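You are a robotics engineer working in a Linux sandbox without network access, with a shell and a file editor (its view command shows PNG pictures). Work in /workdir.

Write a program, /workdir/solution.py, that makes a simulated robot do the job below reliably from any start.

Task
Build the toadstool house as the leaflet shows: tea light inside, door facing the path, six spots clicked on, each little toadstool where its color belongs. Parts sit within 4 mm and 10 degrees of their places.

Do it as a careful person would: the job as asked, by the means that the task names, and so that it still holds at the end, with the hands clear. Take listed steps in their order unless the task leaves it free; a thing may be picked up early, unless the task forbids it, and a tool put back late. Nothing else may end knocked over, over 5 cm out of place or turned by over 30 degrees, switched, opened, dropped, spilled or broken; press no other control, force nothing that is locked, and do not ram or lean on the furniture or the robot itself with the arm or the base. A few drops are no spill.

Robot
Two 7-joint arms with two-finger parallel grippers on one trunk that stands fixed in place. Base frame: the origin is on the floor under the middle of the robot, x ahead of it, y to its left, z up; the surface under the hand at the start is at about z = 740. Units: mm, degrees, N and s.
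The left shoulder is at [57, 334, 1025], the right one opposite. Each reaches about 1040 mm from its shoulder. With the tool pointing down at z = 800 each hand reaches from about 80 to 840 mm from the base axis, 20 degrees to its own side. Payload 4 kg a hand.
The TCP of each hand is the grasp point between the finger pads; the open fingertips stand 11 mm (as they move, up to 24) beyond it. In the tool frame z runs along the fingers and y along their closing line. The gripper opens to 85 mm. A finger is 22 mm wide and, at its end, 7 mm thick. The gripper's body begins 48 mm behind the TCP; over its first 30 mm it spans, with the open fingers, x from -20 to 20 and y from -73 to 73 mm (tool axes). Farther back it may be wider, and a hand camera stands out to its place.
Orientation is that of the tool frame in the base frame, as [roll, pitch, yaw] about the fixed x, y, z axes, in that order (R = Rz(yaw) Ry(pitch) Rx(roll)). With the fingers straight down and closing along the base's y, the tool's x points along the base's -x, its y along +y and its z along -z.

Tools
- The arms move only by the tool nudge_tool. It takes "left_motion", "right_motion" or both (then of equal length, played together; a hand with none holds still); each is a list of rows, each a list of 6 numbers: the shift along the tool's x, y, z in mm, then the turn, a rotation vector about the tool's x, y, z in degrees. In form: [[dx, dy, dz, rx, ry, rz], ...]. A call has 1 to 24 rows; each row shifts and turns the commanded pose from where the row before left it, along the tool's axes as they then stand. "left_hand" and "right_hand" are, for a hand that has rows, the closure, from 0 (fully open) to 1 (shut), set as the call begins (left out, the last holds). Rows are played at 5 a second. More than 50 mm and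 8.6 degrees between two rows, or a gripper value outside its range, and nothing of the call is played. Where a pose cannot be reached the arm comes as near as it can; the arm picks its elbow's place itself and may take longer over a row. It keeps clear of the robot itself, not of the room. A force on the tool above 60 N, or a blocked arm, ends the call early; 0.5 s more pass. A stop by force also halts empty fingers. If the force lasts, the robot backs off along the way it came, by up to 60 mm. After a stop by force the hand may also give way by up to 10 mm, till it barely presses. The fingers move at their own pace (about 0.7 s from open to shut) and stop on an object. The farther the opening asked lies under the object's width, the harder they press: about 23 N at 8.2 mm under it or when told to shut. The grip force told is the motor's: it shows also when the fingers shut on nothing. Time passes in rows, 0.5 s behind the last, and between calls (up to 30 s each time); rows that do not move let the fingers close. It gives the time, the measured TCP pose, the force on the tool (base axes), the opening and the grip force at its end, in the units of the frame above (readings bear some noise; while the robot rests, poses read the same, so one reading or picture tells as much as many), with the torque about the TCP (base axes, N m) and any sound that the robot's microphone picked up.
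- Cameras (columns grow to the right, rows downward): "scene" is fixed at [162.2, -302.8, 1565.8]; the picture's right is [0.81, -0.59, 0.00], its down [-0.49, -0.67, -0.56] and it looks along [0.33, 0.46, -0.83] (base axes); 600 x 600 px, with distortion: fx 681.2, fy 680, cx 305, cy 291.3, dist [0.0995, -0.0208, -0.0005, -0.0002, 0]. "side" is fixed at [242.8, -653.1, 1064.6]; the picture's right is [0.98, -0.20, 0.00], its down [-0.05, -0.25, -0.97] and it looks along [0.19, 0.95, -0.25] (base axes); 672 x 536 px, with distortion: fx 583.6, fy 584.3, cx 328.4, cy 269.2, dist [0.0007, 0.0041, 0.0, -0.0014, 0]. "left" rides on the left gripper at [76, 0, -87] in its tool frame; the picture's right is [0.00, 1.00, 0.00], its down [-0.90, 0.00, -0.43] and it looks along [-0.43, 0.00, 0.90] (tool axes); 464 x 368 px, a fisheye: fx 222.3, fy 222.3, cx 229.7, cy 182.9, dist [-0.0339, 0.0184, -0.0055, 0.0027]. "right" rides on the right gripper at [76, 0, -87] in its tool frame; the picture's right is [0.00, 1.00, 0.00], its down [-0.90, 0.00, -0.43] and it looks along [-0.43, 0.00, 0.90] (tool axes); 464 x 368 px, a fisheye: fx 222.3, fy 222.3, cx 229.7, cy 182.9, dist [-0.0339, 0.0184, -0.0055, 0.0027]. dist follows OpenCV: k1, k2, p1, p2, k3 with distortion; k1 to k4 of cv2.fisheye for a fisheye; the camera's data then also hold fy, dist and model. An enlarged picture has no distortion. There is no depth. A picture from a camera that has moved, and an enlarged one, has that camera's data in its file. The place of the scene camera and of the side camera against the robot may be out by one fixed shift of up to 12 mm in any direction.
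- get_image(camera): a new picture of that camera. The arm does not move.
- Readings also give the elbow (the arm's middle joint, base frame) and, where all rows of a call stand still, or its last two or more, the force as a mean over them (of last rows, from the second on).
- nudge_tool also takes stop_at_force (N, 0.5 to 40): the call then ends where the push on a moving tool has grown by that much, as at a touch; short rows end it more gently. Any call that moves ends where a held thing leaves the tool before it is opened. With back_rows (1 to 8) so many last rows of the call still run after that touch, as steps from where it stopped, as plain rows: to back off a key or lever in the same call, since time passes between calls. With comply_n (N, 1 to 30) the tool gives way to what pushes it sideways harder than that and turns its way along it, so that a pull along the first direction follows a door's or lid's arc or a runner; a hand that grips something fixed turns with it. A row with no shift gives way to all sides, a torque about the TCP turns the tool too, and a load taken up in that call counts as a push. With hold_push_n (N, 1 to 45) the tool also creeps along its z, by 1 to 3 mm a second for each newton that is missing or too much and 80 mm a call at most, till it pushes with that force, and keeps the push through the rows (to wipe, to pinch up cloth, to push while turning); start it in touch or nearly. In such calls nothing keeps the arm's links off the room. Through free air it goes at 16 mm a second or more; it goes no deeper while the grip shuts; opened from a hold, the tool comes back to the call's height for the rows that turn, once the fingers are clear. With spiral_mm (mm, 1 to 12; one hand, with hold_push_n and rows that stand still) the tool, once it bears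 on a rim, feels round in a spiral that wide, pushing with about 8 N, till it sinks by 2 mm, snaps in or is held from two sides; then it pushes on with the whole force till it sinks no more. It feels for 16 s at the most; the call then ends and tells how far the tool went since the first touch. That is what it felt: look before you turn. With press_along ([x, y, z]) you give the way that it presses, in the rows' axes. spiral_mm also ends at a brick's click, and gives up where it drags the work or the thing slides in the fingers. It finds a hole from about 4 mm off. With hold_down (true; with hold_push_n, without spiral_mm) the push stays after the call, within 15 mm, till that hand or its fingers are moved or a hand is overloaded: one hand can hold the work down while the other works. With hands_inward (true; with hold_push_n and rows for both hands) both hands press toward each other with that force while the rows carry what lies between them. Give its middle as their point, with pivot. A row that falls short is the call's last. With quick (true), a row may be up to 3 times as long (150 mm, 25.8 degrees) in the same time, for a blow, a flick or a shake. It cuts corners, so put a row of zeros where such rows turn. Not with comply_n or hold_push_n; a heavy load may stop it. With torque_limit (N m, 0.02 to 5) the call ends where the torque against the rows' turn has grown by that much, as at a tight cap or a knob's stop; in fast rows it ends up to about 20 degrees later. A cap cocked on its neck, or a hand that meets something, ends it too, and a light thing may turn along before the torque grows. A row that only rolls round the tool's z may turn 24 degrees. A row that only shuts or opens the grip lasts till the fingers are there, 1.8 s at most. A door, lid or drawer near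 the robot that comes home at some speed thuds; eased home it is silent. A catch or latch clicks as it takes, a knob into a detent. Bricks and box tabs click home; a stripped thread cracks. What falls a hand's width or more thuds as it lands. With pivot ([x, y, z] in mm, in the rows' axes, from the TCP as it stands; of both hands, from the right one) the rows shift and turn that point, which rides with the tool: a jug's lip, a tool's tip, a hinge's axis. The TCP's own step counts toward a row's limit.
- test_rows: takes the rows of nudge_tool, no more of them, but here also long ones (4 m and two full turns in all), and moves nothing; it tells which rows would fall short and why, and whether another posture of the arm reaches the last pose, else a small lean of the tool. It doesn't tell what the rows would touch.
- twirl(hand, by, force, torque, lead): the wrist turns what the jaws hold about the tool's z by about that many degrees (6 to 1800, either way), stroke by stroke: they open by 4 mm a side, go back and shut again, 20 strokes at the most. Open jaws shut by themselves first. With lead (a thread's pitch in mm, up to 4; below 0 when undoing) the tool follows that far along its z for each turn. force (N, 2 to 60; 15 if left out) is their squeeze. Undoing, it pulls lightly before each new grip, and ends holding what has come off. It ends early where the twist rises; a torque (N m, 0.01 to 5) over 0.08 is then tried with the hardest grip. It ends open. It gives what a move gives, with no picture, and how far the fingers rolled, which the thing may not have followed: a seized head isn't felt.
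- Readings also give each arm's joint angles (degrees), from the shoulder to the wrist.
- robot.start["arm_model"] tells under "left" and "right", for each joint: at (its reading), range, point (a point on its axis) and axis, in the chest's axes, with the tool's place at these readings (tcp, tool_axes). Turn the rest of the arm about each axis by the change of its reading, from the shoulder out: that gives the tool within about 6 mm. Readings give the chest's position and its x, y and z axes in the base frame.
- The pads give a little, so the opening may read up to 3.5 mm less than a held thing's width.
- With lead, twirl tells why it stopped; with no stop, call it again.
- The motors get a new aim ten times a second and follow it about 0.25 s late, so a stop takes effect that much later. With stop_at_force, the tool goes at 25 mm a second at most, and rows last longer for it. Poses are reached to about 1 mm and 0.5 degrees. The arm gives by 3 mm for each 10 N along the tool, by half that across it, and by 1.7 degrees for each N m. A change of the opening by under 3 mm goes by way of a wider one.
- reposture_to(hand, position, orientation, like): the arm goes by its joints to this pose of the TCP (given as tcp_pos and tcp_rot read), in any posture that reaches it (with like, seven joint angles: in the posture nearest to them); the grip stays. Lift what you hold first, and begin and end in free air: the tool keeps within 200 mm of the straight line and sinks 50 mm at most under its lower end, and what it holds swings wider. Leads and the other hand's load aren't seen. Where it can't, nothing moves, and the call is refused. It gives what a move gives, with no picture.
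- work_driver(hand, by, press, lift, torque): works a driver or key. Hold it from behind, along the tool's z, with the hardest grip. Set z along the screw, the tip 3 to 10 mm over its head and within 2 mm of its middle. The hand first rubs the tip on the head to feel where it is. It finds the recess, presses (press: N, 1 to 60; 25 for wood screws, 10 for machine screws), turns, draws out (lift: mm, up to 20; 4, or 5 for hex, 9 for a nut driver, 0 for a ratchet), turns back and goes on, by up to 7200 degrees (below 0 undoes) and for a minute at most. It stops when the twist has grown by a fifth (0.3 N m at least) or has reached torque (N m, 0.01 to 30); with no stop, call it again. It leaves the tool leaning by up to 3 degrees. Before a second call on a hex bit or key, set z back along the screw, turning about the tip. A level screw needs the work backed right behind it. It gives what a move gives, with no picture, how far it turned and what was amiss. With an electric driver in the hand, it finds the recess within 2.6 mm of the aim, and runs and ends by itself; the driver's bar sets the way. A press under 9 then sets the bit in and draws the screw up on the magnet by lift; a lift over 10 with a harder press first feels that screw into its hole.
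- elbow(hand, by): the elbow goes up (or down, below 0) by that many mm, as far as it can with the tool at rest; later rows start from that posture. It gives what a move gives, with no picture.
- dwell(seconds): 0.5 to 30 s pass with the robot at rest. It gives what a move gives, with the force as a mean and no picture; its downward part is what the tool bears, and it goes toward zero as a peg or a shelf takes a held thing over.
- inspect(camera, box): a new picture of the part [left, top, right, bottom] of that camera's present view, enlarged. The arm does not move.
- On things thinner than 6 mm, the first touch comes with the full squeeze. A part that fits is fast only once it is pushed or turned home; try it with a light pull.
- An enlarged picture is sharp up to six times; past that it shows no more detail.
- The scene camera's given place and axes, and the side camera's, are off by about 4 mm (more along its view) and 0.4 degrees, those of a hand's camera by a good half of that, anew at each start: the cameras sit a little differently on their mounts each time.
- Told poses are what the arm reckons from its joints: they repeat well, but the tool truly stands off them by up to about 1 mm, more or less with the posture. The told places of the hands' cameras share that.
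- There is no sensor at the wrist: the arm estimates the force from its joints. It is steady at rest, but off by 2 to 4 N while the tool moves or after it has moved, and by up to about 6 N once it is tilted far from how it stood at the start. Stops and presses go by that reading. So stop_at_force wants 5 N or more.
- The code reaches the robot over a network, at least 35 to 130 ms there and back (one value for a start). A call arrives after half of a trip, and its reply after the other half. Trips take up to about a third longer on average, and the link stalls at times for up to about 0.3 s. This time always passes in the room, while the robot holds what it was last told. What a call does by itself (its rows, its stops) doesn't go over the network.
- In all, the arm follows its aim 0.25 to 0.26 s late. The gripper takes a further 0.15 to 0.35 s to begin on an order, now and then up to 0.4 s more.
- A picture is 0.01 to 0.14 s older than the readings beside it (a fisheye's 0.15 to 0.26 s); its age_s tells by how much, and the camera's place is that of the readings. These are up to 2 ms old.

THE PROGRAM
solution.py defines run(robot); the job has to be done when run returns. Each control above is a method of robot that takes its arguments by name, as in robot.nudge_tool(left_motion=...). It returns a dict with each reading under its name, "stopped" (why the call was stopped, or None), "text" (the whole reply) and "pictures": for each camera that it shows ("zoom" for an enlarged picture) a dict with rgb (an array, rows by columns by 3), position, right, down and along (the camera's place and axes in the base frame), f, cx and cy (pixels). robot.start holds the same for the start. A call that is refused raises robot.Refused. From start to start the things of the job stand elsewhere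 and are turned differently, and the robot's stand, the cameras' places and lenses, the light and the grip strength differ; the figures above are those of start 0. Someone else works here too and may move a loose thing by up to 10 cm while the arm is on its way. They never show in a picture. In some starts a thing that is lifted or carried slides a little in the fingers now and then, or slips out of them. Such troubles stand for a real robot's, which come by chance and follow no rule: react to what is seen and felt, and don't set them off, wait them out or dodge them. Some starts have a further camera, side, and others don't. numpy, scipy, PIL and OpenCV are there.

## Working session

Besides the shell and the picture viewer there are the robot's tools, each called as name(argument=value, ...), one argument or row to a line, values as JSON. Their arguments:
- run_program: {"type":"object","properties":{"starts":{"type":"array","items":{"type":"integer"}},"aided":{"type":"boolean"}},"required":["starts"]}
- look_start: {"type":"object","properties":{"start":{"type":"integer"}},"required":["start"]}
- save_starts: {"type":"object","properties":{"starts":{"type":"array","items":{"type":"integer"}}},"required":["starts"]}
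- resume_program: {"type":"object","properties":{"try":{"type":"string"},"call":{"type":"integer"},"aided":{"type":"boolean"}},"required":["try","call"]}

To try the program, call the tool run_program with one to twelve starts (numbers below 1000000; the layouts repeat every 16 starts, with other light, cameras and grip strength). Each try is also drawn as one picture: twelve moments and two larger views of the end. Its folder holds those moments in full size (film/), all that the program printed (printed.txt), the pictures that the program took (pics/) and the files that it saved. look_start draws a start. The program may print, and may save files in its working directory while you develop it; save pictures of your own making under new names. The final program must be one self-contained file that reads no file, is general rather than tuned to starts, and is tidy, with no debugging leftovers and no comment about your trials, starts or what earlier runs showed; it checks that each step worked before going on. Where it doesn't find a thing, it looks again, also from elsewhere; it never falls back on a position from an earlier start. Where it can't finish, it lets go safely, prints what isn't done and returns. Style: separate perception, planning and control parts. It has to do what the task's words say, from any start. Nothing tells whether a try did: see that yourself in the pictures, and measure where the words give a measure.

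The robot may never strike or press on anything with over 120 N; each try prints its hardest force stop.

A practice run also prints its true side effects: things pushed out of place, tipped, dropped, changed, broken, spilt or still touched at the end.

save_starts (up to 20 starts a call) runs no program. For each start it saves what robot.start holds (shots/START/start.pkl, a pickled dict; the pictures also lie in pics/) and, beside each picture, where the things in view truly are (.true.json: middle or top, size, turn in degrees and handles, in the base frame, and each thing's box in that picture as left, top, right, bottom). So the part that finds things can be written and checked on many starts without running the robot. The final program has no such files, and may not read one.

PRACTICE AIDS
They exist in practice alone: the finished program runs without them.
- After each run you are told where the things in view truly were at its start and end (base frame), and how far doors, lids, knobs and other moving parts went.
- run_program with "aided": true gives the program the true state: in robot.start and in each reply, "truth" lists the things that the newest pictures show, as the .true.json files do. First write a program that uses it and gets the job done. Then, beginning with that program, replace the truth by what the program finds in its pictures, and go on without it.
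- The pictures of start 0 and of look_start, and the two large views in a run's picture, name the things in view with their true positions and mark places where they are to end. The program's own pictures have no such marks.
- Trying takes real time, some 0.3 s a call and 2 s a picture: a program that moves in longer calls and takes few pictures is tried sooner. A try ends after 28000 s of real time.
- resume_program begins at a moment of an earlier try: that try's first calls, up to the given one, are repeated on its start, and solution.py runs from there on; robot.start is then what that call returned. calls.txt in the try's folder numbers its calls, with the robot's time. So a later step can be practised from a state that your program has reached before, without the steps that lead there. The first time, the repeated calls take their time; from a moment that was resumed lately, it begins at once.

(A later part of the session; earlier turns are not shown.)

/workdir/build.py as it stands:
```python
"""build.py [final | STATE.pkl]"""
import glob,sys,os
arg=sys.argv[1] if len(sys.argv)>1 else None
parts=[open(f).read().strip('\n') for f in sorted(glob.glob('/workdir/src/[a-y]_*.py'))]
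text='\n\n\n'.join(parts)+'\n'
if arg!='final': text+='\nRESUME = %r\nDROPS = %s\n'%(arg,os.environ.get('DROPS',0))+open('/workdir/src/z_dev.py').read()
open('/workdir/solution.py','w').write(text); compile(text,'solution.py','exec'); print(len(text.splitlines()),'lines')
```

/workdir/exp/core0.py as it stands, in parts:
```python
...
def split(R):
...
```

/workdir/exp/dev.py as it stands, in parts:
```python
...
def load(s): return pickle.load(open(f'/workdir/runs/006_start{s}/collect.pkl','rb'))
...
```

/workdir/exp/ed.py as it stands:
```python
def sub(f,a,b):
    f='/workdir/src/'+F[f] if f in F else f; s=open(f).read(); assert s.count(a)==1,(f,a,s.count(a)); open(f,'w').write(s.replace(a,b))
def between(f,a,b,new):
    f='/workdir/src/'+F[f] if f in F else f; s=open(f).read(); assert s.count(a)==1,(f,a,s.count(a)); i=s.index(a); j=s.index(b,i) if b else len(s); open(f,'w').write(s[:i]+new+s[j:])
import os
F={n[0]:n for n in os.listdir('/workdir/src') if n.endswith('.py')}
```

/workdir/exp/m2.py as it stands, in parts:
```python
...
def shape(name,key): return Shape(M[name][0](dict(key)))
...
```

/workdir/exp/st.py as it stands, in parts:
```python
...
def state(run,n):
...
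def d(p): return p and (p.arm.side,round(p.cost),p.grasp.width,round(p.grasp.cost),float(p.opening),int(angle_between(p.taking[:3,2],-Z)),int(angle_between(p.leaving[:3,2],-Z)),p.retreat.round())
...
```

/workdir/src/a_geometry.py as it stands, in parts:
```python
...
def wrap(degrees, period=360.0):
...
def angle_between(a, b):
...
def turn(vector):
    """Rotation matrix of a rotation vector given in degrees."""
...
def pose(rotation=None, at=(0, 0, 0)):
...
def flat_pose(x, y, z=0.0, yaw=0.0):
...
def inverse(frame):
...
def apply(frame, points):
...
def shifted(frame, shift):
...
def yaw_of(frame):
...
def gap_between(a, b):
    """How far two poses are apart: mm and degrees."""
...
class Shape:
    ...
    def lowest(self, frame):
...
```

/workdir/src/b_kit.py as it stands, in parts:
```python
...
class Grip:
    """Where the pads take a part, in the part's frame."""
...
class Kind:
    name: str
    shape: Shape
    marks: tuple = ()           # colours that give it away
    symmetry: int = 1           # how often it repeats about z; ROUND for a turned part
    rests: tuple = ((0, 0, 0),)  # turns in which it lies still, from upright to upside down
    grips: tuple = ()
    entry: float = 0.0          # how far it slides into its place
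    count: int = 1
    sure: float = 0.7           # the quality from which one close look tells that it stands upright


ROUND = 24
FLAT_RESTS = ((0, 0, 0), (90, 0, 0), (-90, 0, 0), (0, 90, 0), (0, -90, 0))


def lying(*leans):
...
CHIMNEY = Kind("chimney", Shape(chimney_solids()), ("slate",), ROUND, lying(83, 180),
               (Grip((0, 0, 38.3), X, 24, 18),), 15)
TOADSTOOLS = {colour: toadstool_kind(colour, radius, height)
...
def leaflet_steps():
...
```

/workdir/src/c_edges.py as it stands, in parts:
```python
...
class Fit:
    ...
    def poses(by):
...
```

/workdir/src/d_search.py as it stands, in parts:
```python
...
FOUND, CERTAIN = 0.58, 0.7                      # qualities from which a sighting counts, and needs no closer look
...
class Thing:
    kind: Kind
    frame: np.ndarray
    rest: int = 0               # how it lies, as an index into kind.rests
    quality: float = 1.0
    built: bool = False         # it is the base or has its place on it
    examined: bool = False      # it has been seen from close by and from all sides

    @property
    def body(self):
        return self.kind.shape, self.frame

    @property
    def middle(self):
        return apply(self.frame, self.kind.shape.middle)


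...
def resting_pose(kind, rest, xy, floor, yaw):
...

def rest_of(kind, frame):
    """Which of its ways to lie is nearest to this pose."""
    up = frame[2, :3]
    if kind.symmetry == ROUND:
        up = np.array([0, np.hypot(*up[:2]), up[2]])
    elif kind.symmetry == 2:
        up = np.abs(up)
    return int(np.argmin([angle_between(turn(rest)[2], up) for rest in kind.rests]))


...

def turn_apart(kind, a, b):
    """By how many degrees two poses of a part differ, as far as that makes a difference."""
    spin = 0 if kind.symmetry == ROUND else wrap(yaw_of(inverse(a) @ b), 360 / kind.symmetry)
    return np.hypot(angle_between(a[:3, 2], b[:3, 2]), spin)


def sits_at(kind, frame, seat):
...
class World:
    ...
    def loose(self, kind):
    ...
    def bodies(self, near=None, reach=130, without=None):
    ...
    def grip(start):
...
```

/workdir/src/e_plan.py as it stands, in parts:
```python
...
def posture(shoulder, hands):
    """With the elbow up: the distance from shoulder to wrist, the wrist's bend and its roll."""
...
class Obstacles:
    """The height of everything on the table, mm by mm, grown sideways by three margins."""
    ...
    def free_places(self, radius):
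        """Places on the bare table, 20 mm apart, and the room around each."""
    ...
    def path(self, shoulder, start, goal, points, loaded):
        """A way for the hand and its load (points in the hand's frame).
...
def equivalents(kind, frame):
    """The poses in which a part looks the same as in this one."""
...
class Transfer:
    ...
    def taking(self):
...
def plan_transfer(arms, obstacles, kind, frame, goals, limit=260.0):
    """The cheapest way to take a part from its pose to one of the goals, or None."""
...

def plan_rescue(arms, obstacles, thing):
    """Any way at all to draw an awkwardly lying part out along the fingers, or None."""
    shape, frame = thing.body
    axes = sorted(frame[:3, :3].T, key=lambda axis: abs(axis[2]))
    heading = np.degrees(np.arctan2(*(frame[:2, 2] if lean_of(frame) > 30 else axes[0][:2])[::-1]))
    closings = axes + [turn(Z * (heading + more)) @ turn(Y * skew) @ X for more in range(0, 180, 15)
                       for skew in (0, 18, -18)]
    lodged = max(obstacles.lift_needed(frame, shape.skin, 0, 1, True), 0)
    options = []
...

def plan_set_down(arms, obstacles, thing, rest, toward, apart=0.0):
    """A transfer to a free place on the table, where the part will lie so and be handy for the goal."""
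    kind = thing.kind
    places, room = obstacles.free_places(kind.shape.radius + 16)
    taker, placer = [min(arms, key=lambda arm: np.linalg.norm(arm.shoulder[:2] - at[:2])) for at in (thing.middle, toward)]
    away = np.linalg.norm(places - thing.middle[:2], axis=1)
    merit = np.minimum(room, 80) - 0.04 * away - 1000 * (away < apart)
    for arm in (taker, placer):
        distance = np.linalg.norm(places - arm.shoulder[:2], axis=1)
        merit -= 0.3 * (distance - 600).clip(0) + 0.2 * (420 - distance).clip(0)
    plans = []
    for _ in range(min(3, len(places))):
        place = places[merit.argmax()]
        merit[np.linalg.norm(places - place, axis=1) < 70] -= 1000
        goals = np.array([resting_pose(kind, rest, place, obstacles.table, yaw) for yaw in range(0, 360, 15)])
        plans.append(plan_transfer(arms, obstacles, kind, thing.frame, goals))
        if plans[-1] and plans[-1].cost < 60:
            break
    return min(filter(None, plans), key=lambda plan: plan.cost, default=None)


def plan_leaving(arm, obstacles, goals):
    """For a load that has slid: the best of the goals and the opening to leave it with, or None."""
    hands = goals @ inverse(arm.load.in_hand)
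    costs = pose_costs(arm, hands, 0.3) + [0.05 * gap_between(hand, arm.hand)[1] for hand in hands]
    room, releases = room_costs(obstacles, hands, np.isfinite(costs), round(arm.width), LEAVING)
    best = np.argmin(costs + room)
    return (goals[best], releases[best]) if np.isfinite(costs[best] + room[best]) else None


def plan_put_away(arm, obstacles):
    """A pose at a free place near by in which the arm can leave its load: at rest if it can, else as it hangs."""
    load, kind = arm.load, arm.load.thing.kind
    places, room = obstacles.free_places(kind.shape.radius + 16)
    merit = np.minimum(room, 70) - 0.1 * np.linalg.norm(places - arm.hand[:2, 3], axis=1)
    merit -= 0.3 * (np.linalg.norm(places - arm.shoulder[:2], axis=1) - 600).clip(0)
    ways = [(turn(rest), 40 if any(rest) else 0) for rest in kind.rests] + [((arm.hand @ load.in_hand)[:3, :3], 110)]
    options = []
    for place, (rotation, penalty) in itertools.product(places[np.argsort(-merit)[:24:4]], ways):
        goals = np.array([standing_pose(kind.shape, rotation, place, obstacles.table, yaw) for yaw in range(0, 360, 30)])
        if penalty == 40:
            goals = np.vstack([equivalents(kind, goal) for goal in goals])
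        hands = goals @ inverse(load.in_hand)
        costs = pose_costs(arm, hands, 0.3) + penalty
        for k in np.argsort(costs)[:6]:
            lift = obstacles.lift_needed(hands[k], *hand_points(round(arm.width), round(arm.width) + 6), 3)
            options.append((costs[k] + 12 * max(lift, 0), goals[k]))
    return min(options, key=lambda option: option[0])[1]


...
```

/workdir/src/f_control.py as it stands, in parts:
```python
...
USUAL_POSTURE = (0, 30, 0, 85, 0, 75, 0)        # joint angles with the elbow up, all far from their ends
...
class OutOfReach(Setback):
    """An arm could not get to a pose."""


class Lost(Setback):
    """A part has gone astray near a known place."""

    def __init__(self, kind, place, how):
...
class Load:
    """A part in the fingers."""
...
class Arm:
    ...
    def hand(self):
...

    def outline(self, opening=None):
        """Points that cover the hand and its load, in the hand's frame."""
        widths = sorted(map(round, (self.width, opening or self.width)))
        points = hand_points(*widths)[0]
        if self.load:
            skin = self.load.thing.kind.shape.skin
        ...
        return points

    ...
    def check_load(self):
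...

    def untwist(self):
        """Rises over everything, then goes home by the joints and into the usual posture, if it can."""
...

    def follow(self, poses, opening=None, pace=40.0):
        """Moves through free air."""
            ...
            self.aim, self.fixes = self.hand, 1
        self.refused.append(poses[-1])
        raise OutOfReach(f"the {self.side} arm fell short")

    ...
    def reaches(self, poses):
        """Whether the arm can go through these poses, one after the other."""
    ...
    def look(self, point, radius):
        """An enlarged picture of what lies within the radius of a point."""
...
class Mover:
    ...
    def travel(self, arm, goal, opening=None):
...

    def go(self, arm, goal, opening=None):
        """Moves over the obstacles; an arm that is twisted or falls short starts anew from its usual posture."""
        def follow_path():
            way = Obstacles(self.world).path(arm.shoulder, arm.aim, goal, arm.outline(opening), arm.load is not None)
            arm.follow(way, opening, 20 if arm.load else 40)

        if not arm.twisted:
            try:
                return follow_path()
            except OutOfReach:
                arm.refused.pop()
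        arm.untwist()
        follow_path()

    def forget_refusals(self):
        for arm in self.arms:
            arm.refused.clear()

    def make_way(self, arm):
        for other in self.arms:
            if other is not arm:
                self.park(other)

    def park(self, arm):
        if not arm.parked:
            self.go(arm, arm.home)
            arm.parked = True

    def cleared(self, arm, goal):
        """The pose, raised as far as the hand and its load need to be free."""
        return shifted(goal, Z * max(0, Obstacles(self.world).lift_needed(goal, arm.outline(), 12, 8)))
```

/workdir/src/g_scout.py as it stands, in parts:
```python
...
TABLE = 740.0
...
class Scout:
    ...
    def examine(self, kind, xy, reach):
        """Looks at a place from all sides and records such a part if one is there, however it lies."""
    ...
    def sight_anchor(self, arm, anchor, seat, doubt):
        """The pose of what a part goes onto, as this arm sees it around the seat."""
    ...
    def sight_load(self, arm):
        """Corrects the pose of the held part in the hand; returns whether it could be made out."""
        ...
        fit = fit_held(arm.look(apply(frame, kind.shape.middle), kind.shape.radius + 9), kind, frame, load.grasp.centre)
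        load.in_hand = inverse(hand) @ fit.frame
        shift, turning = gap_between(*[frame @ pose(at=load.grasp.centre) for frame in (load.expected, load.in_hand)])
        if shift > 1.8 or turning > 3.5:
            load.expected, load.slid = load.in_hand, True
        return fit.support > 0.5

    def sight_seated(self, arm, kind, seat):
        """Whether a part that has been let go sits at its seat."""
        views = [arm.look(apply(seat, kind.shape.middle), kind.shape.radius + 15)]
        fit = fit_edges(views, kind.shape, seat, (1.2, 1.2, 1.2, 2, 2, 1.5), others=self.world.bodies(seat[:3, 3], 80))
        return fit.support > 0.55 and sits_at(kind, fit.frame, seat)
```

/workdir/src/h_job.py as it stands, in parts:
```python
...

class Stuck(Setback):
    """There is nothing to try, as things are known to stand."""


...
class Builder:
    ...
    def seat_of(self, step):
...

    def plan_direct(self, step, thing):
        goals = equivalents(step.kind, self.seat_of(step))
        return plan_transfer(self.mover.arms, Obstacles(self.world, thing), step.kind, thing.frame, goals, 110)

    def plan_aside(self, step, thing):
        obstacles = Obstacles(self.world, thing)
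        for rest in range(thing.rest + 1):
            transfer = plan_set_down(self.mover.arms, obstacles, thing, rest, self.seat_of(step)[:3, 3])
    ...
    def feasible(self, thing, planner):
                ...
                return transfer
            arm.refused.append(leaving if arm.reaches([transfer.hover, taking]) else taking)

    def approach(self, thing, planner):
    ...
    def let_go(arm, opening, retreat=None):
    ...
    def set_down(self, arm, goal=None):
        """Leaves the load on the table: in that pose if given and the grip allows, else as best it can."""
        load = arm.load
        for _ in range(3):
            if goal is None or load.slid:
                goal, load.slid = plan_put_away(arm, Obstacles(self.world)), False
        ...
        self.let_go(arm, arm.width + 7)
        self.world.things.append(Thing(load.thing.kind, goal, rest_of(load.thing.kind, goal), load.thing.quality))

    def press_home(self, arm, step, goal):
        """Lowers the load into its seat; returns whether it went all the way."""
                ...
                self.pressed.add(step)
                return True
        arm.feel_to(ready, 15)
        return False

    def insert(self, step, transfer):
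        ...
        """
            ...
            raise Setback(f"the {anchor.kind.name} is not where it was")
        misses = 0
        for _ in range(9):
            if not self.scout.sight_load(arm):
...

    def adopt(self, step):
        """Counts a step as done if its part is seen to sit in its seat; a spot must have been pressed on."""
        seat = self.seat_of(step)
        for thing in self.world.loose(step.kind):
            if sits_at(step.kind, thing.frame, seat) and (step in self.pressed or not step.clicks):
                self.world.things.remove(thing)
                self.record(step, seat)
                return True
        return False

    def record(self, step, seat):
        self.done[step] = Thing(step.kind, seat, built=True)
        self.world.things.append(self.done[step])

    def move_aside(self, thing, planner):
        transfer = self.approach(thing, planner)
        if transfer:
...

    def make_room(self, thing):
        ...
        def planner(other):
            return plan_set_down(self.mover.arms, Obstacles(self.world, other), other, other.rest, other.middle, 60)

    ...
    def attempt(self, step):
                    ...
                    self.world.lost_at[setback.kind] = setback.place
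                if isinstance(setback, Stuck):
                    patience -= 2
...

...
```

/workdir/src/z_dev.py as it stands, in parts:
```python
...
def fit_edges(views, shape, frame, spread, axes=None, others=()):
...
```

```bash
cd /workdir; cat > /tmp/e.py <<'E'
exec(open('/workdir/exp/ed.py').read())
# in-hand fits
sub('g','''        load.in_hand = inverse(hand) @ fit.frame
        shift''','''        if fit.support < FOUND:
            return False
        load.in_hand = inverse(hand) @ fit.frame
        shift''')
sub('g','        return fit.support > 0.5\n','        return True\n')
between('g','    def sight_seated(',None,'''    def sight_seated(self, arm, kind, seat):
        """The pose of a part that has been let go, if it sits at its seat."""
        views = [arm.look(apply(seat, kind.shape.middle), kind.shape.radius + 15)]
        fit = fit_edges(views, kind.shape, seat, (1.2, 1.2, 1.2, 2, 2, 2.2), others=self.world.bodies(seat[:3, 3], 80))
        return fit.frame if fit.support > 0.55 and sits_at(kind, fit.frame, seat) else None
''')
sub('d','''def turn_apart(kind, a, b):
    """By how many degrees two poses of a part differ, as far as that makes a difference."""
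    spin = 0 if kind.symmetry == ROUND else wrap(yaw_of(inverse(a) @ b), 360 / kind.symmetry)
    return np.hypot(angle_between(a[:3, 2], b[:3, 2]), spin)
''','''def spin_between(kind, a, b):
    """The least turn about a part's own axis that makes it look as in the other pose."""
    return 0 if kind.symmetry == ROUND else wrap(yaw_of(inverse(a) @ b), 360 / kind.symmetry)


def turn_apart(kind, a, b):
    """By how many degrees two poses of a part differ, as far as that makes a difference."""
    return np.hypot(angle_between(a[:3, 2], b[:3, 2]), spin_between(kind, a, b))
''')
between('h','        misses = 0\n        for _ in range(9):','    def adopt(','''        offsets = list(PROBES)
        for _ in range(len(PROBES) + 4):
            if not offsets or not self.scout.sight_load(arm):
                return False
            if load.slid:
                leaving = plan_leaving(arm, Obstacles(self.world), equivalents(kind, anchor.frame @ seat))
                if leaving is None:
                    return False
                seat, release, load.slid = inverse(anchor.frame) @ leaving[0], leaving[1], False
            ready = shifted(seen @ seat @ inverse(load.in_hand), Z * (kind.entry + 5))
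            if max(gap_between(arm.aim, ready)) > 3:
                self.mover.travel(arm, ready)
                continue
            again = self.scout.sight_anchor(arm, anchor, mouth, 0.5)
            seen = seen if again is None else again
            aside = turn(Z * yaw_of(ready)) @ offsets.pop(0)
            if self.press_home(arm, step, shifted(seen @ seat @ inverse(load.in_hand), aside)):
                self.let_go(arm, release)
                return self.confirm(arm, step, anchor.frame @ seat)
        return False

    def confirm(self, arm, step, seat):
        """Checks that a part sits after it has been let go; if not, finds out where it is."""
        if "pop" in arm.sounds:
            self.pressed.discard(step)
        elif (seen := self.scout.sight_seated(arm, step.kind, seat)) is not None:
            self.record(step, seen)
            return True
        if self.scout.examine(step.kind, seat[:2, 3], 15) is None:
            raise Lost(step.kind, seat[:2, 3], "is not in its place")
        return self.adopt(step)

''')
between('h','    def adopt(','    def move_aside(','''    def adopt(self, step):
        """Counts a step as done if its part is seen to sit in its seat; a spot must have been pressed on."""
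        for thing in self.world.loose(step.kind):
            if sits_at(step.kind, thing.frame, self.seat_of(step)) and (step in self.pressed or not step.clicks):
                self.world.things.remove(thing)
                self.record(step, thing.frame)
                return True
        return False

    def record(self, step, seen):
        """Notes a step as done; its part has the play to sit a little turned."""
        seat = self.seat_of(step)
        self.done[step] = Thing(step.kind, seat @ flat_pose(0, 0, 0, spin_between(step.kind, seat, seen)), built=True)
        self.world.things.append(self.done[step])

''')
sub('h','''class Stuck(Setback):''','''# Where a part is tried when it misses its seat: first toward and from the camera, which judges distance worst.
PROBES = ((0, 0, 0), (0, 0, 0), (1.7, 0, 0), (-1.7, 0, 0), (0, 1.3, 0), (0, -1.3, 0))


class Stuck(Setback):''')
sub('h','''            arm.refused.append(leaving if arm.reaches([transfer.hover, taking]) else taking)
''','''            if not (arm.twisted and self.mover.untwist(arm)):
                arm.refused.append(leaving if arm.reaches([transfer.hover, taking]) else taking)
''')
between('f','    @property\n    def twisted','    def outline','''    @property
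    def twisted(self):
        """Whether the shoulder, or the wrist of an empty hand, has flipped, so that joints soon reach their ends."""
        swing, raising, twist, _, forearm_roll = self.readings[self.side + "_joint angles"][:5]
        return raising < 0 or max(abs(swing), abs(twist)) > 125 or abs(forearm_roll) > 100 and not self.load

''')
between('f','    def untwist(self):','    def follow(','''    def reposture(self):
        """Goes home by the joints and into the usual posture, if the robot finds a way."""
        angles = Rotation.from_matrix(self.home[:3, :3]).as_euler("xyz", degrees=True)
        with contextlib.suppress(self.robot.Refused):
            self.readings.update(self.robot.reposture_to(hand=self.side, position=self.home[:3, 3].tolist(),
                                                         orientation=angles.tolist(), like=list(USUAL_POSTURE)))
        self.aim, self.fixes = self.hand, 1
        self.check_load()

''')
between('f','    def go(self, arm, goal, opening=None):','    def forget_refusals','''    def go(self, arm, goal, opening=None):
        """Moves over the obstacles; an arm that is twisted or falls short starts anew from its usual posture."""
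        if not arm.twisted:
            with contextlib.suppress(OutOfReach):
                return self.follow_path(arm, goal, opening)
        self.untwist(arm)
        try:
            self.follow_path(arm, goal, opening)
        except OutOfReach:
            arm.refused.append(goal)
            raise

    def follow_path(self, arm, goal, opening=None):
        way = Obstacles(self.world).path(arm.shoulder, arm.aim, goal, arm.outline(opening), arm.load is not None)
        arm.follow(way, opening, 20 if arm.load else 40)

    def untwist(self, arm):
        """Takes an arm up, or else home, and from there into its usual posture; returns whether it is in that."""
        def above_all():
            return arm.hand[2, 3] > arm.home[2, 3] - 80

        for goal in (shifted(arm.aim, Z * max(arm.home[2, 3] - arm.aim[2, 3], 0)), arm.home):
            if not above_all():
                with contextlib.suppress(OutOfReach):
                    self.follow_path(arm, goal)
        if above_all():
            arm.reposture()
        return not arm.twisted

''')
sub('f','''        self.refused.append(poses[-1])
        raise OutOfReach''','''        raise OutOfReach''')
E
python3 /tmp/e.py; python3 build.py; grep -n "follow(" src/*.py
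```

```text
2424 lines
src/f_control.py:120:    def follow(self, poses, opening=None, pace=40.0):
src/f_control.py:144:        self.follow([clear, shifted(clear, Z * (HOVER - RETREAT))], pace=12)
src/f_control.py:196:        arm.follow(way, opening, 20 if arm.load else 40)
src/h_job.py:78:        arm.follow([transfer.hover, shifted(hand, transfer.retreat)], transfer.opening, 15)
src/h_job.py:112:        arm.follow([shifted(hand, Z * (arm.aim[2, 3] - hand[2, 3]))])
src/h_job.py:120:        arm.follow([ready])
src/z_dev.py:101:    return _follow(arm, poses, opening, pace)
```

```bash
cd /workdir; cat > /tmp/e.py <<'E'
exec(open('/workdir/exp/ed.py').read())
sub('f','''    """An arm could not get to a pose."""
''','''    """An arm could not get to a pose."""

    def __init__(self, arm, goal):
        super().__init__(f"the {arm.side} arm fell short")
        self.arm, self.goal = arm, goal
''')
sub('f','raise OutOfReach(f"the {self.side} arm fell short")','raise OutOfReach(self, poses[-1])')
sub('f','''        try:
            self.follow_path(arm, goal, opening)
        except OutOfReach:
            arm.refused.append(goal)
            raise
''','''        self.follow_path(arm, goal, opening)
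''')
sub('h','''                if isinstance(setback, Stuck):''','''                if isinstance(setback, OutOfReach):
                    setback.arm.refused.append(setback.goal)
                if isinstance(setback, Stuck):''')
E
python3 /tmp/e.py; python3 build.py; cat > exp/chain.py <<'E'
"""chain.py RUN [kinds]: can every kind in every rest be brought to its seat (planners only)?"""
exec(open('/workdir/exp/st.py').read())
run=sys.argv[1]; rng=np.random.default_rng(1)
states=sorted(int(f.split('state')[-1][:-4]) for f in glob.glob(f'/workdir/runs/{run}/state*.pkl'))
class M: pass
def builder(n):
    W,A=state(run,n); W.edge=270; b=Builder.__new__(Builder); b.world=W; b.mover=M(); b.mover.arms=A; b.steps=leaflet_steps(); return b
def todo(n): return pickle.load(open(f'/workdir/runs/{run}/state{n}.pkl','rb'))['todo']
by_step={18-todo(n):n for n in states}
for k in [int(a) for a in sys.argv[2].split(',')]:
    for rest in range(len(leaflet_steps()[k].kind.rests)):
        for rep in range(int(sys.argv[3]) if len(sys.argv)>3 else 2):
            b=builder(by_step[k]); step=b.steps[k]; W=b.world; kind=step.kind; t=W.loose(kind)[0]
            places,room=Obstacles(W,t).free_places(kind.shape.radius+25); ok=np.min([np.linalg.norm(places-a.shoulder[:2],axis=1) for a in b.mover.arms],0)<680
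            t.frame=resting_pose(kind,rest,rng.choice(places[ok]),740,rng.uniform(0,360)); t.rest=rest; out=[]; t0=time.time(); at=t.middle[:2].round()
            for it in range(5):
                p=b.plan_direct(step,t)
                if p: out.append('DONE c%.0f'%p.cost); break
                p=b.plan_aside(step,t)
                if p: t.frame=p.goal; t.rest=rest_of(kind,p.goal); t.handy=True; out.append('r%d(c%.0f)'%(t.rest,p.cost)); continue
                p=b.plan_rescue(t)
                if not p: out.append('NONE'); break
                a=p.arm; a.hand=a.aim=shifted(p.taking,p.retreat); a.width=p.grasp.width; a.load=Load(t,p.grasp,inverse(p.grasp.hand),inverse(p.grasp.hand))
                g=plan_put_away(a,Obstacles(W,t)); a.load=None; t.frame=g; t.rest=rest_of(kind,g); out.append('rescue->r%d'%t.rest)
            print(kind.name,'rest',rest,at,*out,'%.0fs'%(time.time()-t0),flush=True)
E
export OMP_NUM_THREADS=1; python3 exp/chain.py 017_start22 0,2,4,6 2 > /tmp/c0.txt & python3 exp/chain.py 017_start22 12,13,15,16 2 > /tmp/c1.txt; wait; cat /tmp/c0.txt /tmp/c1.txt
```

```text
2426 lines
tea light rest 0 [520. 340.] DONE c9 0s
tea light rest 0 [540. 340.] DONE c7 0s
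tea light rest 1 [620. 400.] r1(c31) r0(c88) DONE c7 3s
tea light rest 1 [640. 380.] DONE c86 1s
tea light rest 2 [480. 320.] r1(c33) DONE c73 1s
tea light rest 2 [620. 400.] r1(c26) r0(c80) DONE c7 3s
window rest 0 [460. 380.] DONE c25 1s
window rest 0 [460. 180.] DONE c35 0s
window rest 1 [600. 400.] r0(c80) DONE c32 2s
window rest 1 [500. 320.] r0(c67) DONE c39 2s
window rest 2 [460. 440.] r0(c76) DONE c23 2s
window rest 2 [520. 340.] r0(c71) DONE c22 2s
window rest 3 [620. 420.] r3(c14) r0(c86) DONE c30 6s
window rest 3 [480. 340.] r0(c75) DONE c27 2s
window rest 4 [460. 320.] r0(c79) DONE c23 2s
window rest 4 [480. 480.] r4(c18) r4(c9) r4(c9) r4(c9) r4(c9) 20s
door rest 0 [560. 480.] DONE c24 1s
door rest 0 [620. 440.] DONE c23 0s
door rest 1 [620. 400.] r1(c15) r0(c74) DONE c23 3s
door rest 1 [480. 440.] r0(c68) DONE c23 2s
door rest 2 [500. 440.] r0(c136) DONE c23 2s
door rest 2 [520. 400.] r0(c72) DONE c24 2s
door rest 3 [500. 480.] r0(c95) DONE c27 2s
door rest 3 [580. 400.] r0(c81) DONE c27 2s
door rest 4 [500. 440.] r0(c75) DONE c24 2s
door rest 4 [460. 320.] r0(c77) DONE c24 2s
spot rest 0 [500. 380.] DONE c9 0s
spot rest 0 [440. 320.] DONE c9 0s
spot rest 1 [ 480. -100.] r1(c22) r1(c16) r1(c16) r1(c16) r1(c16) 9s
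spot rest 1 [560. 340.] DONE c92 1s
spot rest 2 [540. 500.] r2(c12) r1(c99) r1(c5) r1(c5) r1(c5) 13s
spot rest 2 [520. 480.] r1(c146) DONE c98 4s
chimney rest 0 [500. 460.] DONE c11 1s
chimney rest 0 [520. -80.] DONE c13 0s
chimney rest 1 [640. 420.] r1(c53) DONE c82 1s
chimney rest 1 [700. 460.] r1(c29) DONE c74 1s
chimney rest 2 [480. 320.] r2(c35) r2(c35) r2(c35) r2(c35) r2(c35) 18s
chimney rest 2 [640. 440.] r2(c36) r2(c36) r2(c36) r2(c36) r2(c36) 15s
purple toadstool rest 0 [460. 180.] DONE c13 1s
purple toadstool rest 0 [460. -60.] DONE c15 0s
purple toadstool rest 1 [640. 360.] DONE c71 0s
purple toadstool rest 1 [ 500. -160.] DONE c82 0s
purple toadstool rest 2 [460. 360.] r1(c58) DONE c71 1s
purple toadstool rest 2 [500. 360.] r1(c56) DONE c70 1s
purple toadstool rest 3 [680. 400.] r2(c75) r1(c47) DONE c76 5s
purple toadstool rest 3 [480.   0.] r1(c105) DONE c65 3s
orange toadstool rest 0 [460.  60.] DONE c10 0s
orange toadstool rest 0 [480. 200.] DONE c9 0s
orange toadstool rest 1 [580. 420.] DONE c57 0s
orange toadstool rest 1 [700. 480.] r0(c126) DONE c9 2s
orange toadstool rest 2 [680. 480.] r1(c83) DONE c63 1s
orange toadstool rest 2 [480. 200.] DONE c109 0s
orange toadstool rest 3 [500.  60.] r1(c92) DONE c55 2s
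orange toadstool rest 3 [500. 420.] r1(c111) DONE c58 2s
fence rest 0 [500.  40.] DONE c25 1s
fence rest 0 [620. 380.] DONE c24 0s
fence rest 1 [500. -60.] r0(c168) DONE c24 1s
fence rest 1 [460. -20.] r0(c163) DONE c27 1s
```

```bash
cd /workdir; cat > /tmp/e.py <<'E'
exec(open('/workdir/exp/ed.py').read())
between('e','def plan_set_down(','def plan_leaving(','''def resting_poses(kind, rest, xy, floor):
    return np.array([resting_pose(kind, rest, xy, floor, yaw) for yaw in range(0, 360, 15)])


def plan_set_down(arms, obstacles, thing, rest, toward, handy, apart=0.0):
    """A transfer to a free place on the table on the way toward a point, where the part will lie so and be handy."""
    kind = thing.kind
    places, room = obstacles.free_places(kind.shape.radius + 16)
    away = np.linalg.norm(places - thing.middle[:2], axis=1)
    merit = np.minimum(room, 80) - 0.04 * away - 1000 * (away < apart)
    for end in (thing.middle, toward):
        arm = min(arms, key=lambda arm: np.linalg.norm(arm.shoulder[:2] - end[:2]))
        distance = np.linalg.norm(places - arm.shoulder[:2], axis=1)
        merit -= 0.3 * (distance - 600).clip(0) + 0.2 * (420 - distance).clip(0)
    plans = []
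    for _ in range(min(3, len(places))):
        place = places[merit.argmax()]
        merit[np.linalg.norm(places - place, axis=1) < 70] -= 1000
        goals = resting_poses(kind, rest, place, obstacles.table)
        while len(goals) and (plan := plan_transfer(arms, obstacles, kind, thing.frame, goals)):
            if handy(plan.goal):
                plans.append(plan)
                break
            goals = goals[[turn_apart(kind, goal, plan.goal) > 35 for goal in goals]]
        if plans and plans[-1].cost < 60:
            break
    return min(plans, key=lambda plan: plan.cost, default=None)


def plan_direct(arms, obstacles, kind, frame, seat, limit=110.0):
    return plan_transfer(arms, obstacles, kind, frame, equivalents(kind, seat), limit)


def plan_aside(arms, obstacles, thing, seat):
    """A transfer to the table, into a pose from which the part can be put in or be set more upright."""
    kind = thing.kind

    def handy(goal):
        better = (resting_poses(kind, rest, goal[:2, 3], obstacles.table) for rest in range(rest_of(kind, goal)))
        return (plan_direct(arms, obstacles, kind, goal, seat, 102)
                or any(plan_transfer(arms, obstacles, kind, goal, goals, 220) for goals in better))

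    plans = (plan_set_down(arms, obstacles, thing, rest, seat[:3, 3], handy) for rest in range(thing.rest + 1))
    return next(filter(None, plans), None)


''')
between('h','    def plan_direct(self, step, thing):','    def plan_rescue(','''    def plan_direct(self, step, thing):
        return plan_direct(self.mover.arms, Obstacles(self.world, thing), thing.kind, thing.frame, self.seat_of(step))

    def plan_aside(self, step, thing):
        return plan_aside(self.mover.arms, Obstacles(self.world, thing), thing, self.seat_of(step))

''')
sub('h','return plan_set_down(self.mover.arms, Obstacles(self.world, other), other, other.rest, other.middle, 60)',
'''obstacles = Obstacles(self.world, other)
            return plan_set_down(self.mover.arms, obstacles, other, other.rest, other.middle, lambda goal: True, 60)''')
sub('b','(Grip((0, 0, 38.3), X, 24, 18),), 15)','(Grip((0, 0, 38.3), X, 24, 18), Grip((0, 0, 23), X, 19, 6, (90, 180), 10),\n                Grip((0, 0, 23), X, 19, 6, (-180, -90), 10)), 15)')
E
python3 /tmp/e.py; python3 build.py; export OMP_NUM_THREADS=1; python3 exp/chain.py 017_start22 2,6,9 4 > /tmp/c0.txt & python3 exp/chain.py 017_start22 12,0,16 4 > /tmp/c1.txt; wait; cat /tmp/c0.txt /tmp/c1.txt | grep -v "rest 0.*DONE"
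```

```text
2448 lines
Still running in the background as job /tmp/bash_jobs.1000/df33aa7b68eb (pid 7268).
```

```bash
cat /tmp/c0.txt /tmp/c1.txt | grep -v "rest 0 [^r]*DONE"
```

```text
window rest 1 [480. 480.] r1(c16) r0(c66) DONE c39 5s
window rest 1 [600. 420.] r1(c18) r0(c80) DONE c35 4s
window rest 1 [460. 380.] r1(c15) r0(c74) DONE c39 6s
window rest 1 [460. 180.] r0(c69) DONE c39 3s
window rest 2 [600. 400.] r2(c15) r0(c78) DONE c22 6s
window rest 2 [500. 320.] r0(c74) DONE c21 3s
window rest 2 [460. 440.] r0(c76) DONE c23 3s
window rest 2 [520. 340.] r0(c71) DONE c22 3s
window rest 3 [620. 420.] r3(c14) r0(c86) DONE c30 7s
window rest 3 [480. 340.] r0(c75) DONE c27 3s
window rest 3 [460. 320.] r0(c88) DONE c26 2s
window rest 3 [480. 480.] r0(c96) DONE c27 2s
window rest 4 [580. 400.] r0(c90) DONE c23 2s
window rest 4 [640. 460.] r4(c11) r0(c85) DONE c24 8s
window rest 4 [620. 460.] r0(c80) DONE c24 3s
window rest 4 [480. 480.] r4(c19) r0(c98) DONE c24 7s
spot rest 1 [520. -40.] r1(c11) DONE c87 7s
spot rest 1 [440. 240.] DONE c84 0s
spot rest 1 [500. 380.] DONE c98 0s
spot rest 1 [440. 320.] DONE c101 1s
spot rest 2 [ 480. -100.] r1(c162) DONE c86 15s
spot rest 2 [560. 340.] r1(c87) DONE c94 11s
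spot rest 2 [540. 500.] r2(c12) r1(c100) DONE c95 15s
spot rest 2 [520. 480.] r1(c146) DONE c98 12s
spot rest 1 [500. 120.] rescue->r1 rescue->r1 rescue->r1 rescue->r1 rescue->r1 168s
spot rest 1 [460. 360.] rescue->r1 rescue->r1 rescue->r1 rescue->r1 rescue->r1 171s
chimney rest 1 [480. 320.] DONE c71 0s
chimney rest 1 [640. 440.] DONE c68 0s
chimney rest 1 [460. 240.] DONE c72 0s
chimney rest 1 [460. -80.] DONE c68 0s
chimney rest 2 [640. 400.] r1(c86) DONE c71 4s
chimney rest 2 [ 500. -140.] r1(c74) DONE c73 3s
chimney rest 2 [460. 360.] r1(c78) DONE c72 3s
chimney rest 2 [500. 400.] r1(c78) DONE c82 3s
tea light rest 1 [600. 460.] r0(c84) DONE c7 2s
tea light rest 1 [640. 380.] DONE c84 0s
tea light rest 1 [620. 480.] r0(c77) DONE c7 2s
tea light rest 1 [480. 320.] DONE c72 1s
tea light rest 2 [500. 340.] r1(c34) DONE c74 3s
tea light rest 2 [540. 340.] r1(c24) DONE c80 2s
tea light rest 2 [520. 320.] r1(c24) DONE c80 2s
tea light rest 2 [600. 480.] r1(c36) r0(c70) DONE c7 6s
fence rest 1 [ 480. -100.] r0(c168) DONE c24 1s
fence rest 1 [520. 400.] r0(c171) DONE c24 2s
fence rest 1 [520. 360.] r0(c171) DONE c24 2s
fence rest 1 [500. 320.] r0(c173) DONE c24 2s
```

```bash
cd /workdir; kill -- -$(cat /tmp/bash_jobs.1000/df33aa7b68eb/pid); cat > /tmp/e.py <<'E'
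exec(open('/workdir/exp/ed.py').read())
sub('e','def plan_set_down(arms, obstacles, thing, rest, toward, handy, apart=0.0):','def plan_set_down(arms, obstacles, thing, rest, toward, handy, apart=0.0, drop=0.0):')
sub('e','goals = resting_poses(kind, rest, place, obstacles.table)\n','goals = resting_poses(kind, rest, place, obstacles.table + drop)\n')
between('e','def plan_aside(','def plan_leaving(','''def plan_aside(arms, obstacles, thing, seat):
    """A transfer to the table, into a pose from which the part can be put in or be set more upright.

    Where the fingertips would meet the table first, a squat part is let go from a little above it.
    """
    kind = thing.kind
    drops = (0, 4, 8) if kind.squat else (0,)

    def handy(goal):
        better = (resting_poses(kind, rest, goal[:2, 3], obstacles.table + drops[-1])
                  for rest in range(rest_of(kind, goal)))
        goal = grounded(kind, goal, obstacles.table)
        return (plan_direct(arms, obstacles, kind, goal, seat, 102)
                or any(plan_transfer(arms, obstacles, kind, goal, goals, 220) for goals in better))

    plans = (plan_set_down(arms, obstacles, thing, rest, seat[:3, 3], handy, drop=drop)
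             for rest in range(thing.rest + 1) for drop in drops)
    return next(filter(None, plans), None)


''')
sub('d','def rest_of(kind, frame):','''def grounded(kind, frame, floor):
    return shifted(frame, Z * (floor - kind.shape.lowest(frame)))


def rest_of(kind, frame):''')
sub('b','''    sure: float = 0.7           # the quality from which one close look tells that it stands upright
''','''    sure: float = 0.7           # the quality from which one close look tells that it stands upright

    @property
    def squat(self):
        width, _, height = np.ptp(self.shape.corners, axis=0)
        return self.symmetry == ROUND and height < width
''')
sub('h','''        self.world.things.append(Thing(load.thing.kind, goal, rest_of(load.thing.kind, goal), load.thing.quality))''',
'''        self.world.things.append(Thing(kind, grounded(kind, goal, TABLE), rest_of(kind, goal), load.thing.quality))''')
sub('h','''        load = arm.load
        for _ in range(3):
            if goal is None''','''        load, kind = arm.load, arm.load.thing.kind
        for _ in range(3):
            if goal is None''')
s=open('/workdir/exp/chain.py').read()
s=s.replace("if p: t.frame=p.goal; t.rest=rest_of(kind,p.goal); t.handy=True; out.append('r%d(c%.0f)'%(t.rest,p.cost)); continue","if p: t.frame=grounded(kind,p.goal,740); t.rest=rest_of(kind,p.goal); out.append('r%d(c%.0f g%.0f drop%.0f tilt%d/%d)'%(t.rest,p.cost,p.grasp.cost,p.goal[2,3]-t.frame[2,3],angle_between(p.taking[:3,2],-Z),angle_between(p.leaving[:3,2],-Z))); continue")
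open('/workdir/exp/chain.py','w').write(s)
E
python3 /tmp/e.py; python3 build.py; export OMP_NUM_THREADS=1; timeout 500 python3 exp/chain.py 017_start22 9,11 4 > /tmp/c0.txt & timeout 500 python3 exp/chain.py 017_start30 8,10 4 > /tmp/c1.txt; wait; cat /tmp/c0.txt /tmp/c1.txt | grep -v "rest 0 [^r]*DONE"
```

```text
2464 lines
spot rest 1 [480. 220.] r0(c110 g20 drop4 tilt45/45) DONE c22 6s
spot rest 1 [640. 440.] r1(c10 g0 drop0 tilt0/0) r0(c115 g20 drop4 tilt45/45) DONE c22 11s
spot rest 1 [440. 380.] r0(c186 g27 drop8 tilt46/45) DONE c22 5s
spot rest 1 [440. 140.] r0(c122 g20 drop4 tilt45/45) DONE c22 5s
spot rest 2 [640. 400.] r1(c88 g18 drop0 tilt63/14) r0(c126 g20 drop4 tilt45/45) DONE c22 12s
spot rest 2 [480. 460.] r1(c147 g18 drop4 tilt56/45) r0(c83 g0 drop8 tilt30/59) DONE c22 14s
spot rest 2 [460. -80.] r1(c103 g18 drop0 tilt48/29) r0(c132 g18 drop4 tilt30/59) DONE c22 11s
spot rest 2 [500. 500.] r1(c100 g18 drop4 tilt57/45) r0(c197 g27 drop8 tilt46/45) DONE c22 10s
spot rest 1 [600. 360.] r0(c123 g20 drop4 tilt45/45) DONE c16 6s
spot rest 1 [700. 480.] r1(c13 g0 drop0 tilt0/0) r0(c184 g27 drop8 tilt46/45) DONE c16 10s
spot rest 1 [680. 480.] r1(c39 g4 drop0 tilt14/0) DONE c108 3s
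spot rest 1 [480. 140.] r0(c116 g20 drop4 tilt45/45) DONE c16 12s
spot rest 2 [500. 260.] r1(c85 g18 drop0 tilt64/14) r0(c124 g20 drop4 tilt45/45) DONE c16 11s
spot rest 2 [520.  40.] r1(c121 g20 drop0 tilt33/45) DONE c94 7s
spot rest 2 [500. 420.] r1(c109 g18 drop0 tilt64/14) r0(c124 g20 drop4 tilt45/45) DONE c16 12s
spot rest 2 [600. 480.] r1(c71 g18 drop0 tilt63/14) r0(c133 g20 drop4 tilt45/45) DONE c16 13s
spot rest 1 [380. 140.] r0(c144 g27 drop4 tilt30/59) DONE c9 4s
spot rest 1 [620. 500.] r1(c10 g0 drop0 tilt0/0) r0(c149 g18 drop4 tilt30/59) DONE c10 11s
spot rest 1 [340. 380.] r1(c15 g0 drop0 tilt14/14) r0(c198 g27 drop8 tilt46/45) DONE c10 8s
spot rest 1 [340.   0.] r0(c117 g20 drop4 tilt45/45) DONE c9 7s
spot rest 2 [620. 440.] r1(c113 g22 drop0 tilt64/14) r0(c209 g27 drop8 tilt46/45) DONE c10 19s
spot rest 2 [380. 500.] r1(c161 g22 drop8 tilt51/45) r0(c140 g38 drop8 tilt61/29) DONE c10 14s
spot rest 2 [ 360. -100.] r1(c123 g20 drop0 tilt32/45) r0(c142 g18 drop4 tilt30/59) DONE c10 13s
spot rest 2 [ 420. -140.] r1(c116 g20 drop0 tilt32/45) DONE c110 11s
spot rest 1 [580. 460.] DONE c108 0s
spot rest 1 [ 720. -360.] rescue->r1 r0(c141 g20 drop8 tilt30/59) DONE c12 18s
spot rest 1 [680. 520.] r1(c38 g4 drop0 tilt14/0) DONE c108 4s
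spot rest 1 [380. 240.] r0(c136 g18 drop4 tilt30/59) DONE c12 7s
spot rest 2 [400. 420.] r1(c124 g20 drop0 tilt33/45) r0(c198 g27 drop8 tilt46/45) DONE c11 9s
spot rest 2 [420. 540.] r1(c162 g22 drop4 tilt63/29) r0(c134 g20 drop4 tilt45/45) DONE c11 15s
spot rest 2 [420.   0.] r1(c75 g18 drop0 tilt63/14) r0(c114 g20 drop4 tilt45/45) DONE c12 12s
spot rest 2 [600. 440.] r1(c147 g22 drop4 tilt57/29) r0(c78 g0 drop8 tilt30/59) DONE c11 13s
```

```bash
cd /workdir; cat > /tmp/e.py <<'E'
exec(open('/workdir/exp/ed.py').read())
between('e','    plans = (plan_set_down(arms, obstacles, thing, rest, seat[:3, 3], handy, drop=drop)','def plan_leaving(','''    for rest in range(thing.rest + 1):
        plans = [plan_set_down(arms, obstacles, thing, rest, seat[:3, 3], handy, drop=drop) for drop in drops]
        if any(plans):
            return plans[np.argmin([plan.cost + 3 * drop if plan else np.inf for plan, drop in zip(plans, drops)])]
    return None


''')
E
python3 /tmp/e.py; python3 build.py; export OMP_NUM_THREADS=1; timeout 400 python3 exp/chain.py 017_start22 9,0,14 2 > /tmp/c0.txt & timeout 400 python3 exp/chain.py 017_start30 4,3,15,17,1,5 2 > /tmp/c1.txt; wait; cat /tmp/c0.txt /tmp/c1.txt | grep -v "rest 0 [^r]*DONE"
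```

```text
2466 lines
spot rest 1 [640. 420.] r1(c32 g0 drop0 tilt15/14) r0(c63 g0 drop8 tilt30/59) DONE c22 14s
spot rest 1 [700. 440.] r1(c16 g0 drop0 tilt0/0) r0(c64 g0 drop8 tilt30/59) DONE c22 12s
spot rest 2 [480. 220.] r1(c60 g11 drop4 tilt48/29) r0(c88 g7 drop8 tilt59/29) DONE c22 17s
spot rest 2 [640. 440.] r1(c65 g18 drop4 tilt33/45) r0(c60 g0 drop8 tilt30/59) DONE c22 20s
tea light rest 1 [620. 400.] DONE c98 1s
tea light rest 1 [500. 140.] DONE c78 1s
tea light rest 2 [460. 340.] r1(c36 g0 drop0 tilt28/14) DONE c74 5s
tea light rest 2 [520. 320.] r1(c35 g0 drop0 tilt28/15) DONE c73 4s
yellow toadstool rest 1 [460.  80.] DONE c71 0s
yellow toadstool rest 1 [480. 280.] DONE c64 0s
yellow toadstool rest 2 [600. 400.] r1(c47 g20 drop0 tilt16/30) DONE c68 1s
yellow toadstool rest 2 [700. 500.] r2(c41 g20 drop0 tilt12/12) r1(c48 g20 drop0 tilt16/31) DONE c95 4s
yellow toadstool rest 3 [680. 500.] r1(c195 g38 drop0 tilt47/45) DONE c76 2s
yellow toadstool rest 3 [480. 280.] r1(c98 g38 drop0 tilt60/30) DONE c69 2s
door rest 1 [640. 520.] r1(c20 g8 drop0 tilt0/0) r0(c75 g8 drop0 tilt30/59) DONE c36 12s
door rest 1 [680. 140.] r1(c19 g8 drop0 tilt0/0) r0(c65 g8 drop0 tilt30/59) DONE c20 8s
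door rest 2 [360. 520.] r0(c76 g15 drop0 tilt45/45) DONE c20 2s
door rest 2 [640. 520.] r0(c73 g12 drop0 tilt30/59) DONE c24 3s
door rest 3 [360. 280.] r0(c70 g18 drop0 tilt45/45) DONE c25 4s
door rest 3 [360. -20.] r0(c81 g18 drop0 tilt29/59) DONE c30 3s
door rest 4 [640. 500.] r4(c14 g4 drop0 tilt0/0) r0(c87 g22 drop0 tilt45/45) DONE c22 7s
door rest 4 [380. 240.] r0(c90 g22 drop0 tilt30/59) DONE c22 3s
window rest 1 [680. 460.] rescue->r1 r1(c21 g12 drop0 tilt0/0) r0(c89 g8 drop0 tilt30/59) DONE c24 16s
window rest 1 [360. 500.] r1(c17 g8 drop0 tilt0/0) r0(c79 g8 drop0 tilt30/59) DONE c37 3s
window rest 2 [360. 120.] r0(c73 g15 drop0 tilt45/45) DONE c26 2s
window rest 2 [380. 280.] r0(c69 g15 drop0 tilt45/45) DONE c25 2s
window rest 3 [640. 480.] r3(c13 g4 drop0 tilt0/0) r0(c105 g20 drop0 tilt45/45) DONE c29 4s
window rest 3 [700. 120.] r0(c85 g18 drop0 tilt45/45) DONE c22 2s
window rest 4 [680. 500.] r0(c74 g20 drop0 tilt45/45) DONE c24 2s
window rest 4 [380. 280.] r0(c98 g20 drop0 tilt30/59) DONE c25 1s
orange toadstool rest 1 [400. 420.] DONE c89 0s
orange toadstool rest 1 [560. 140.] DONE c66 0s
orange toadstool rest 2 [400. 320.] r1(c55 g18 drop0 tilt1/45) DONE c85 1s
orange toadstool rest 2 [360.  40.] r1(c49 g20 drop0 tilt16/30) DONE c68 1s
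orange toadstool rest 3 [400.  40.] r1(c89 g27 drop0 tilt59/30) DONE c70 2s
orange toadstool rest 3 [360. 140.] r1(c100 g38 drop0 tilt45/45) DONE c68 1s
fence rest 1 [420. 420.] r0(c183 g61 drop0 tilt30/59) DONE c24 1s
fence rest 1 [400. 180.] r0(c176 g61 drop0 tilt30/59) DONE c24 1s
```

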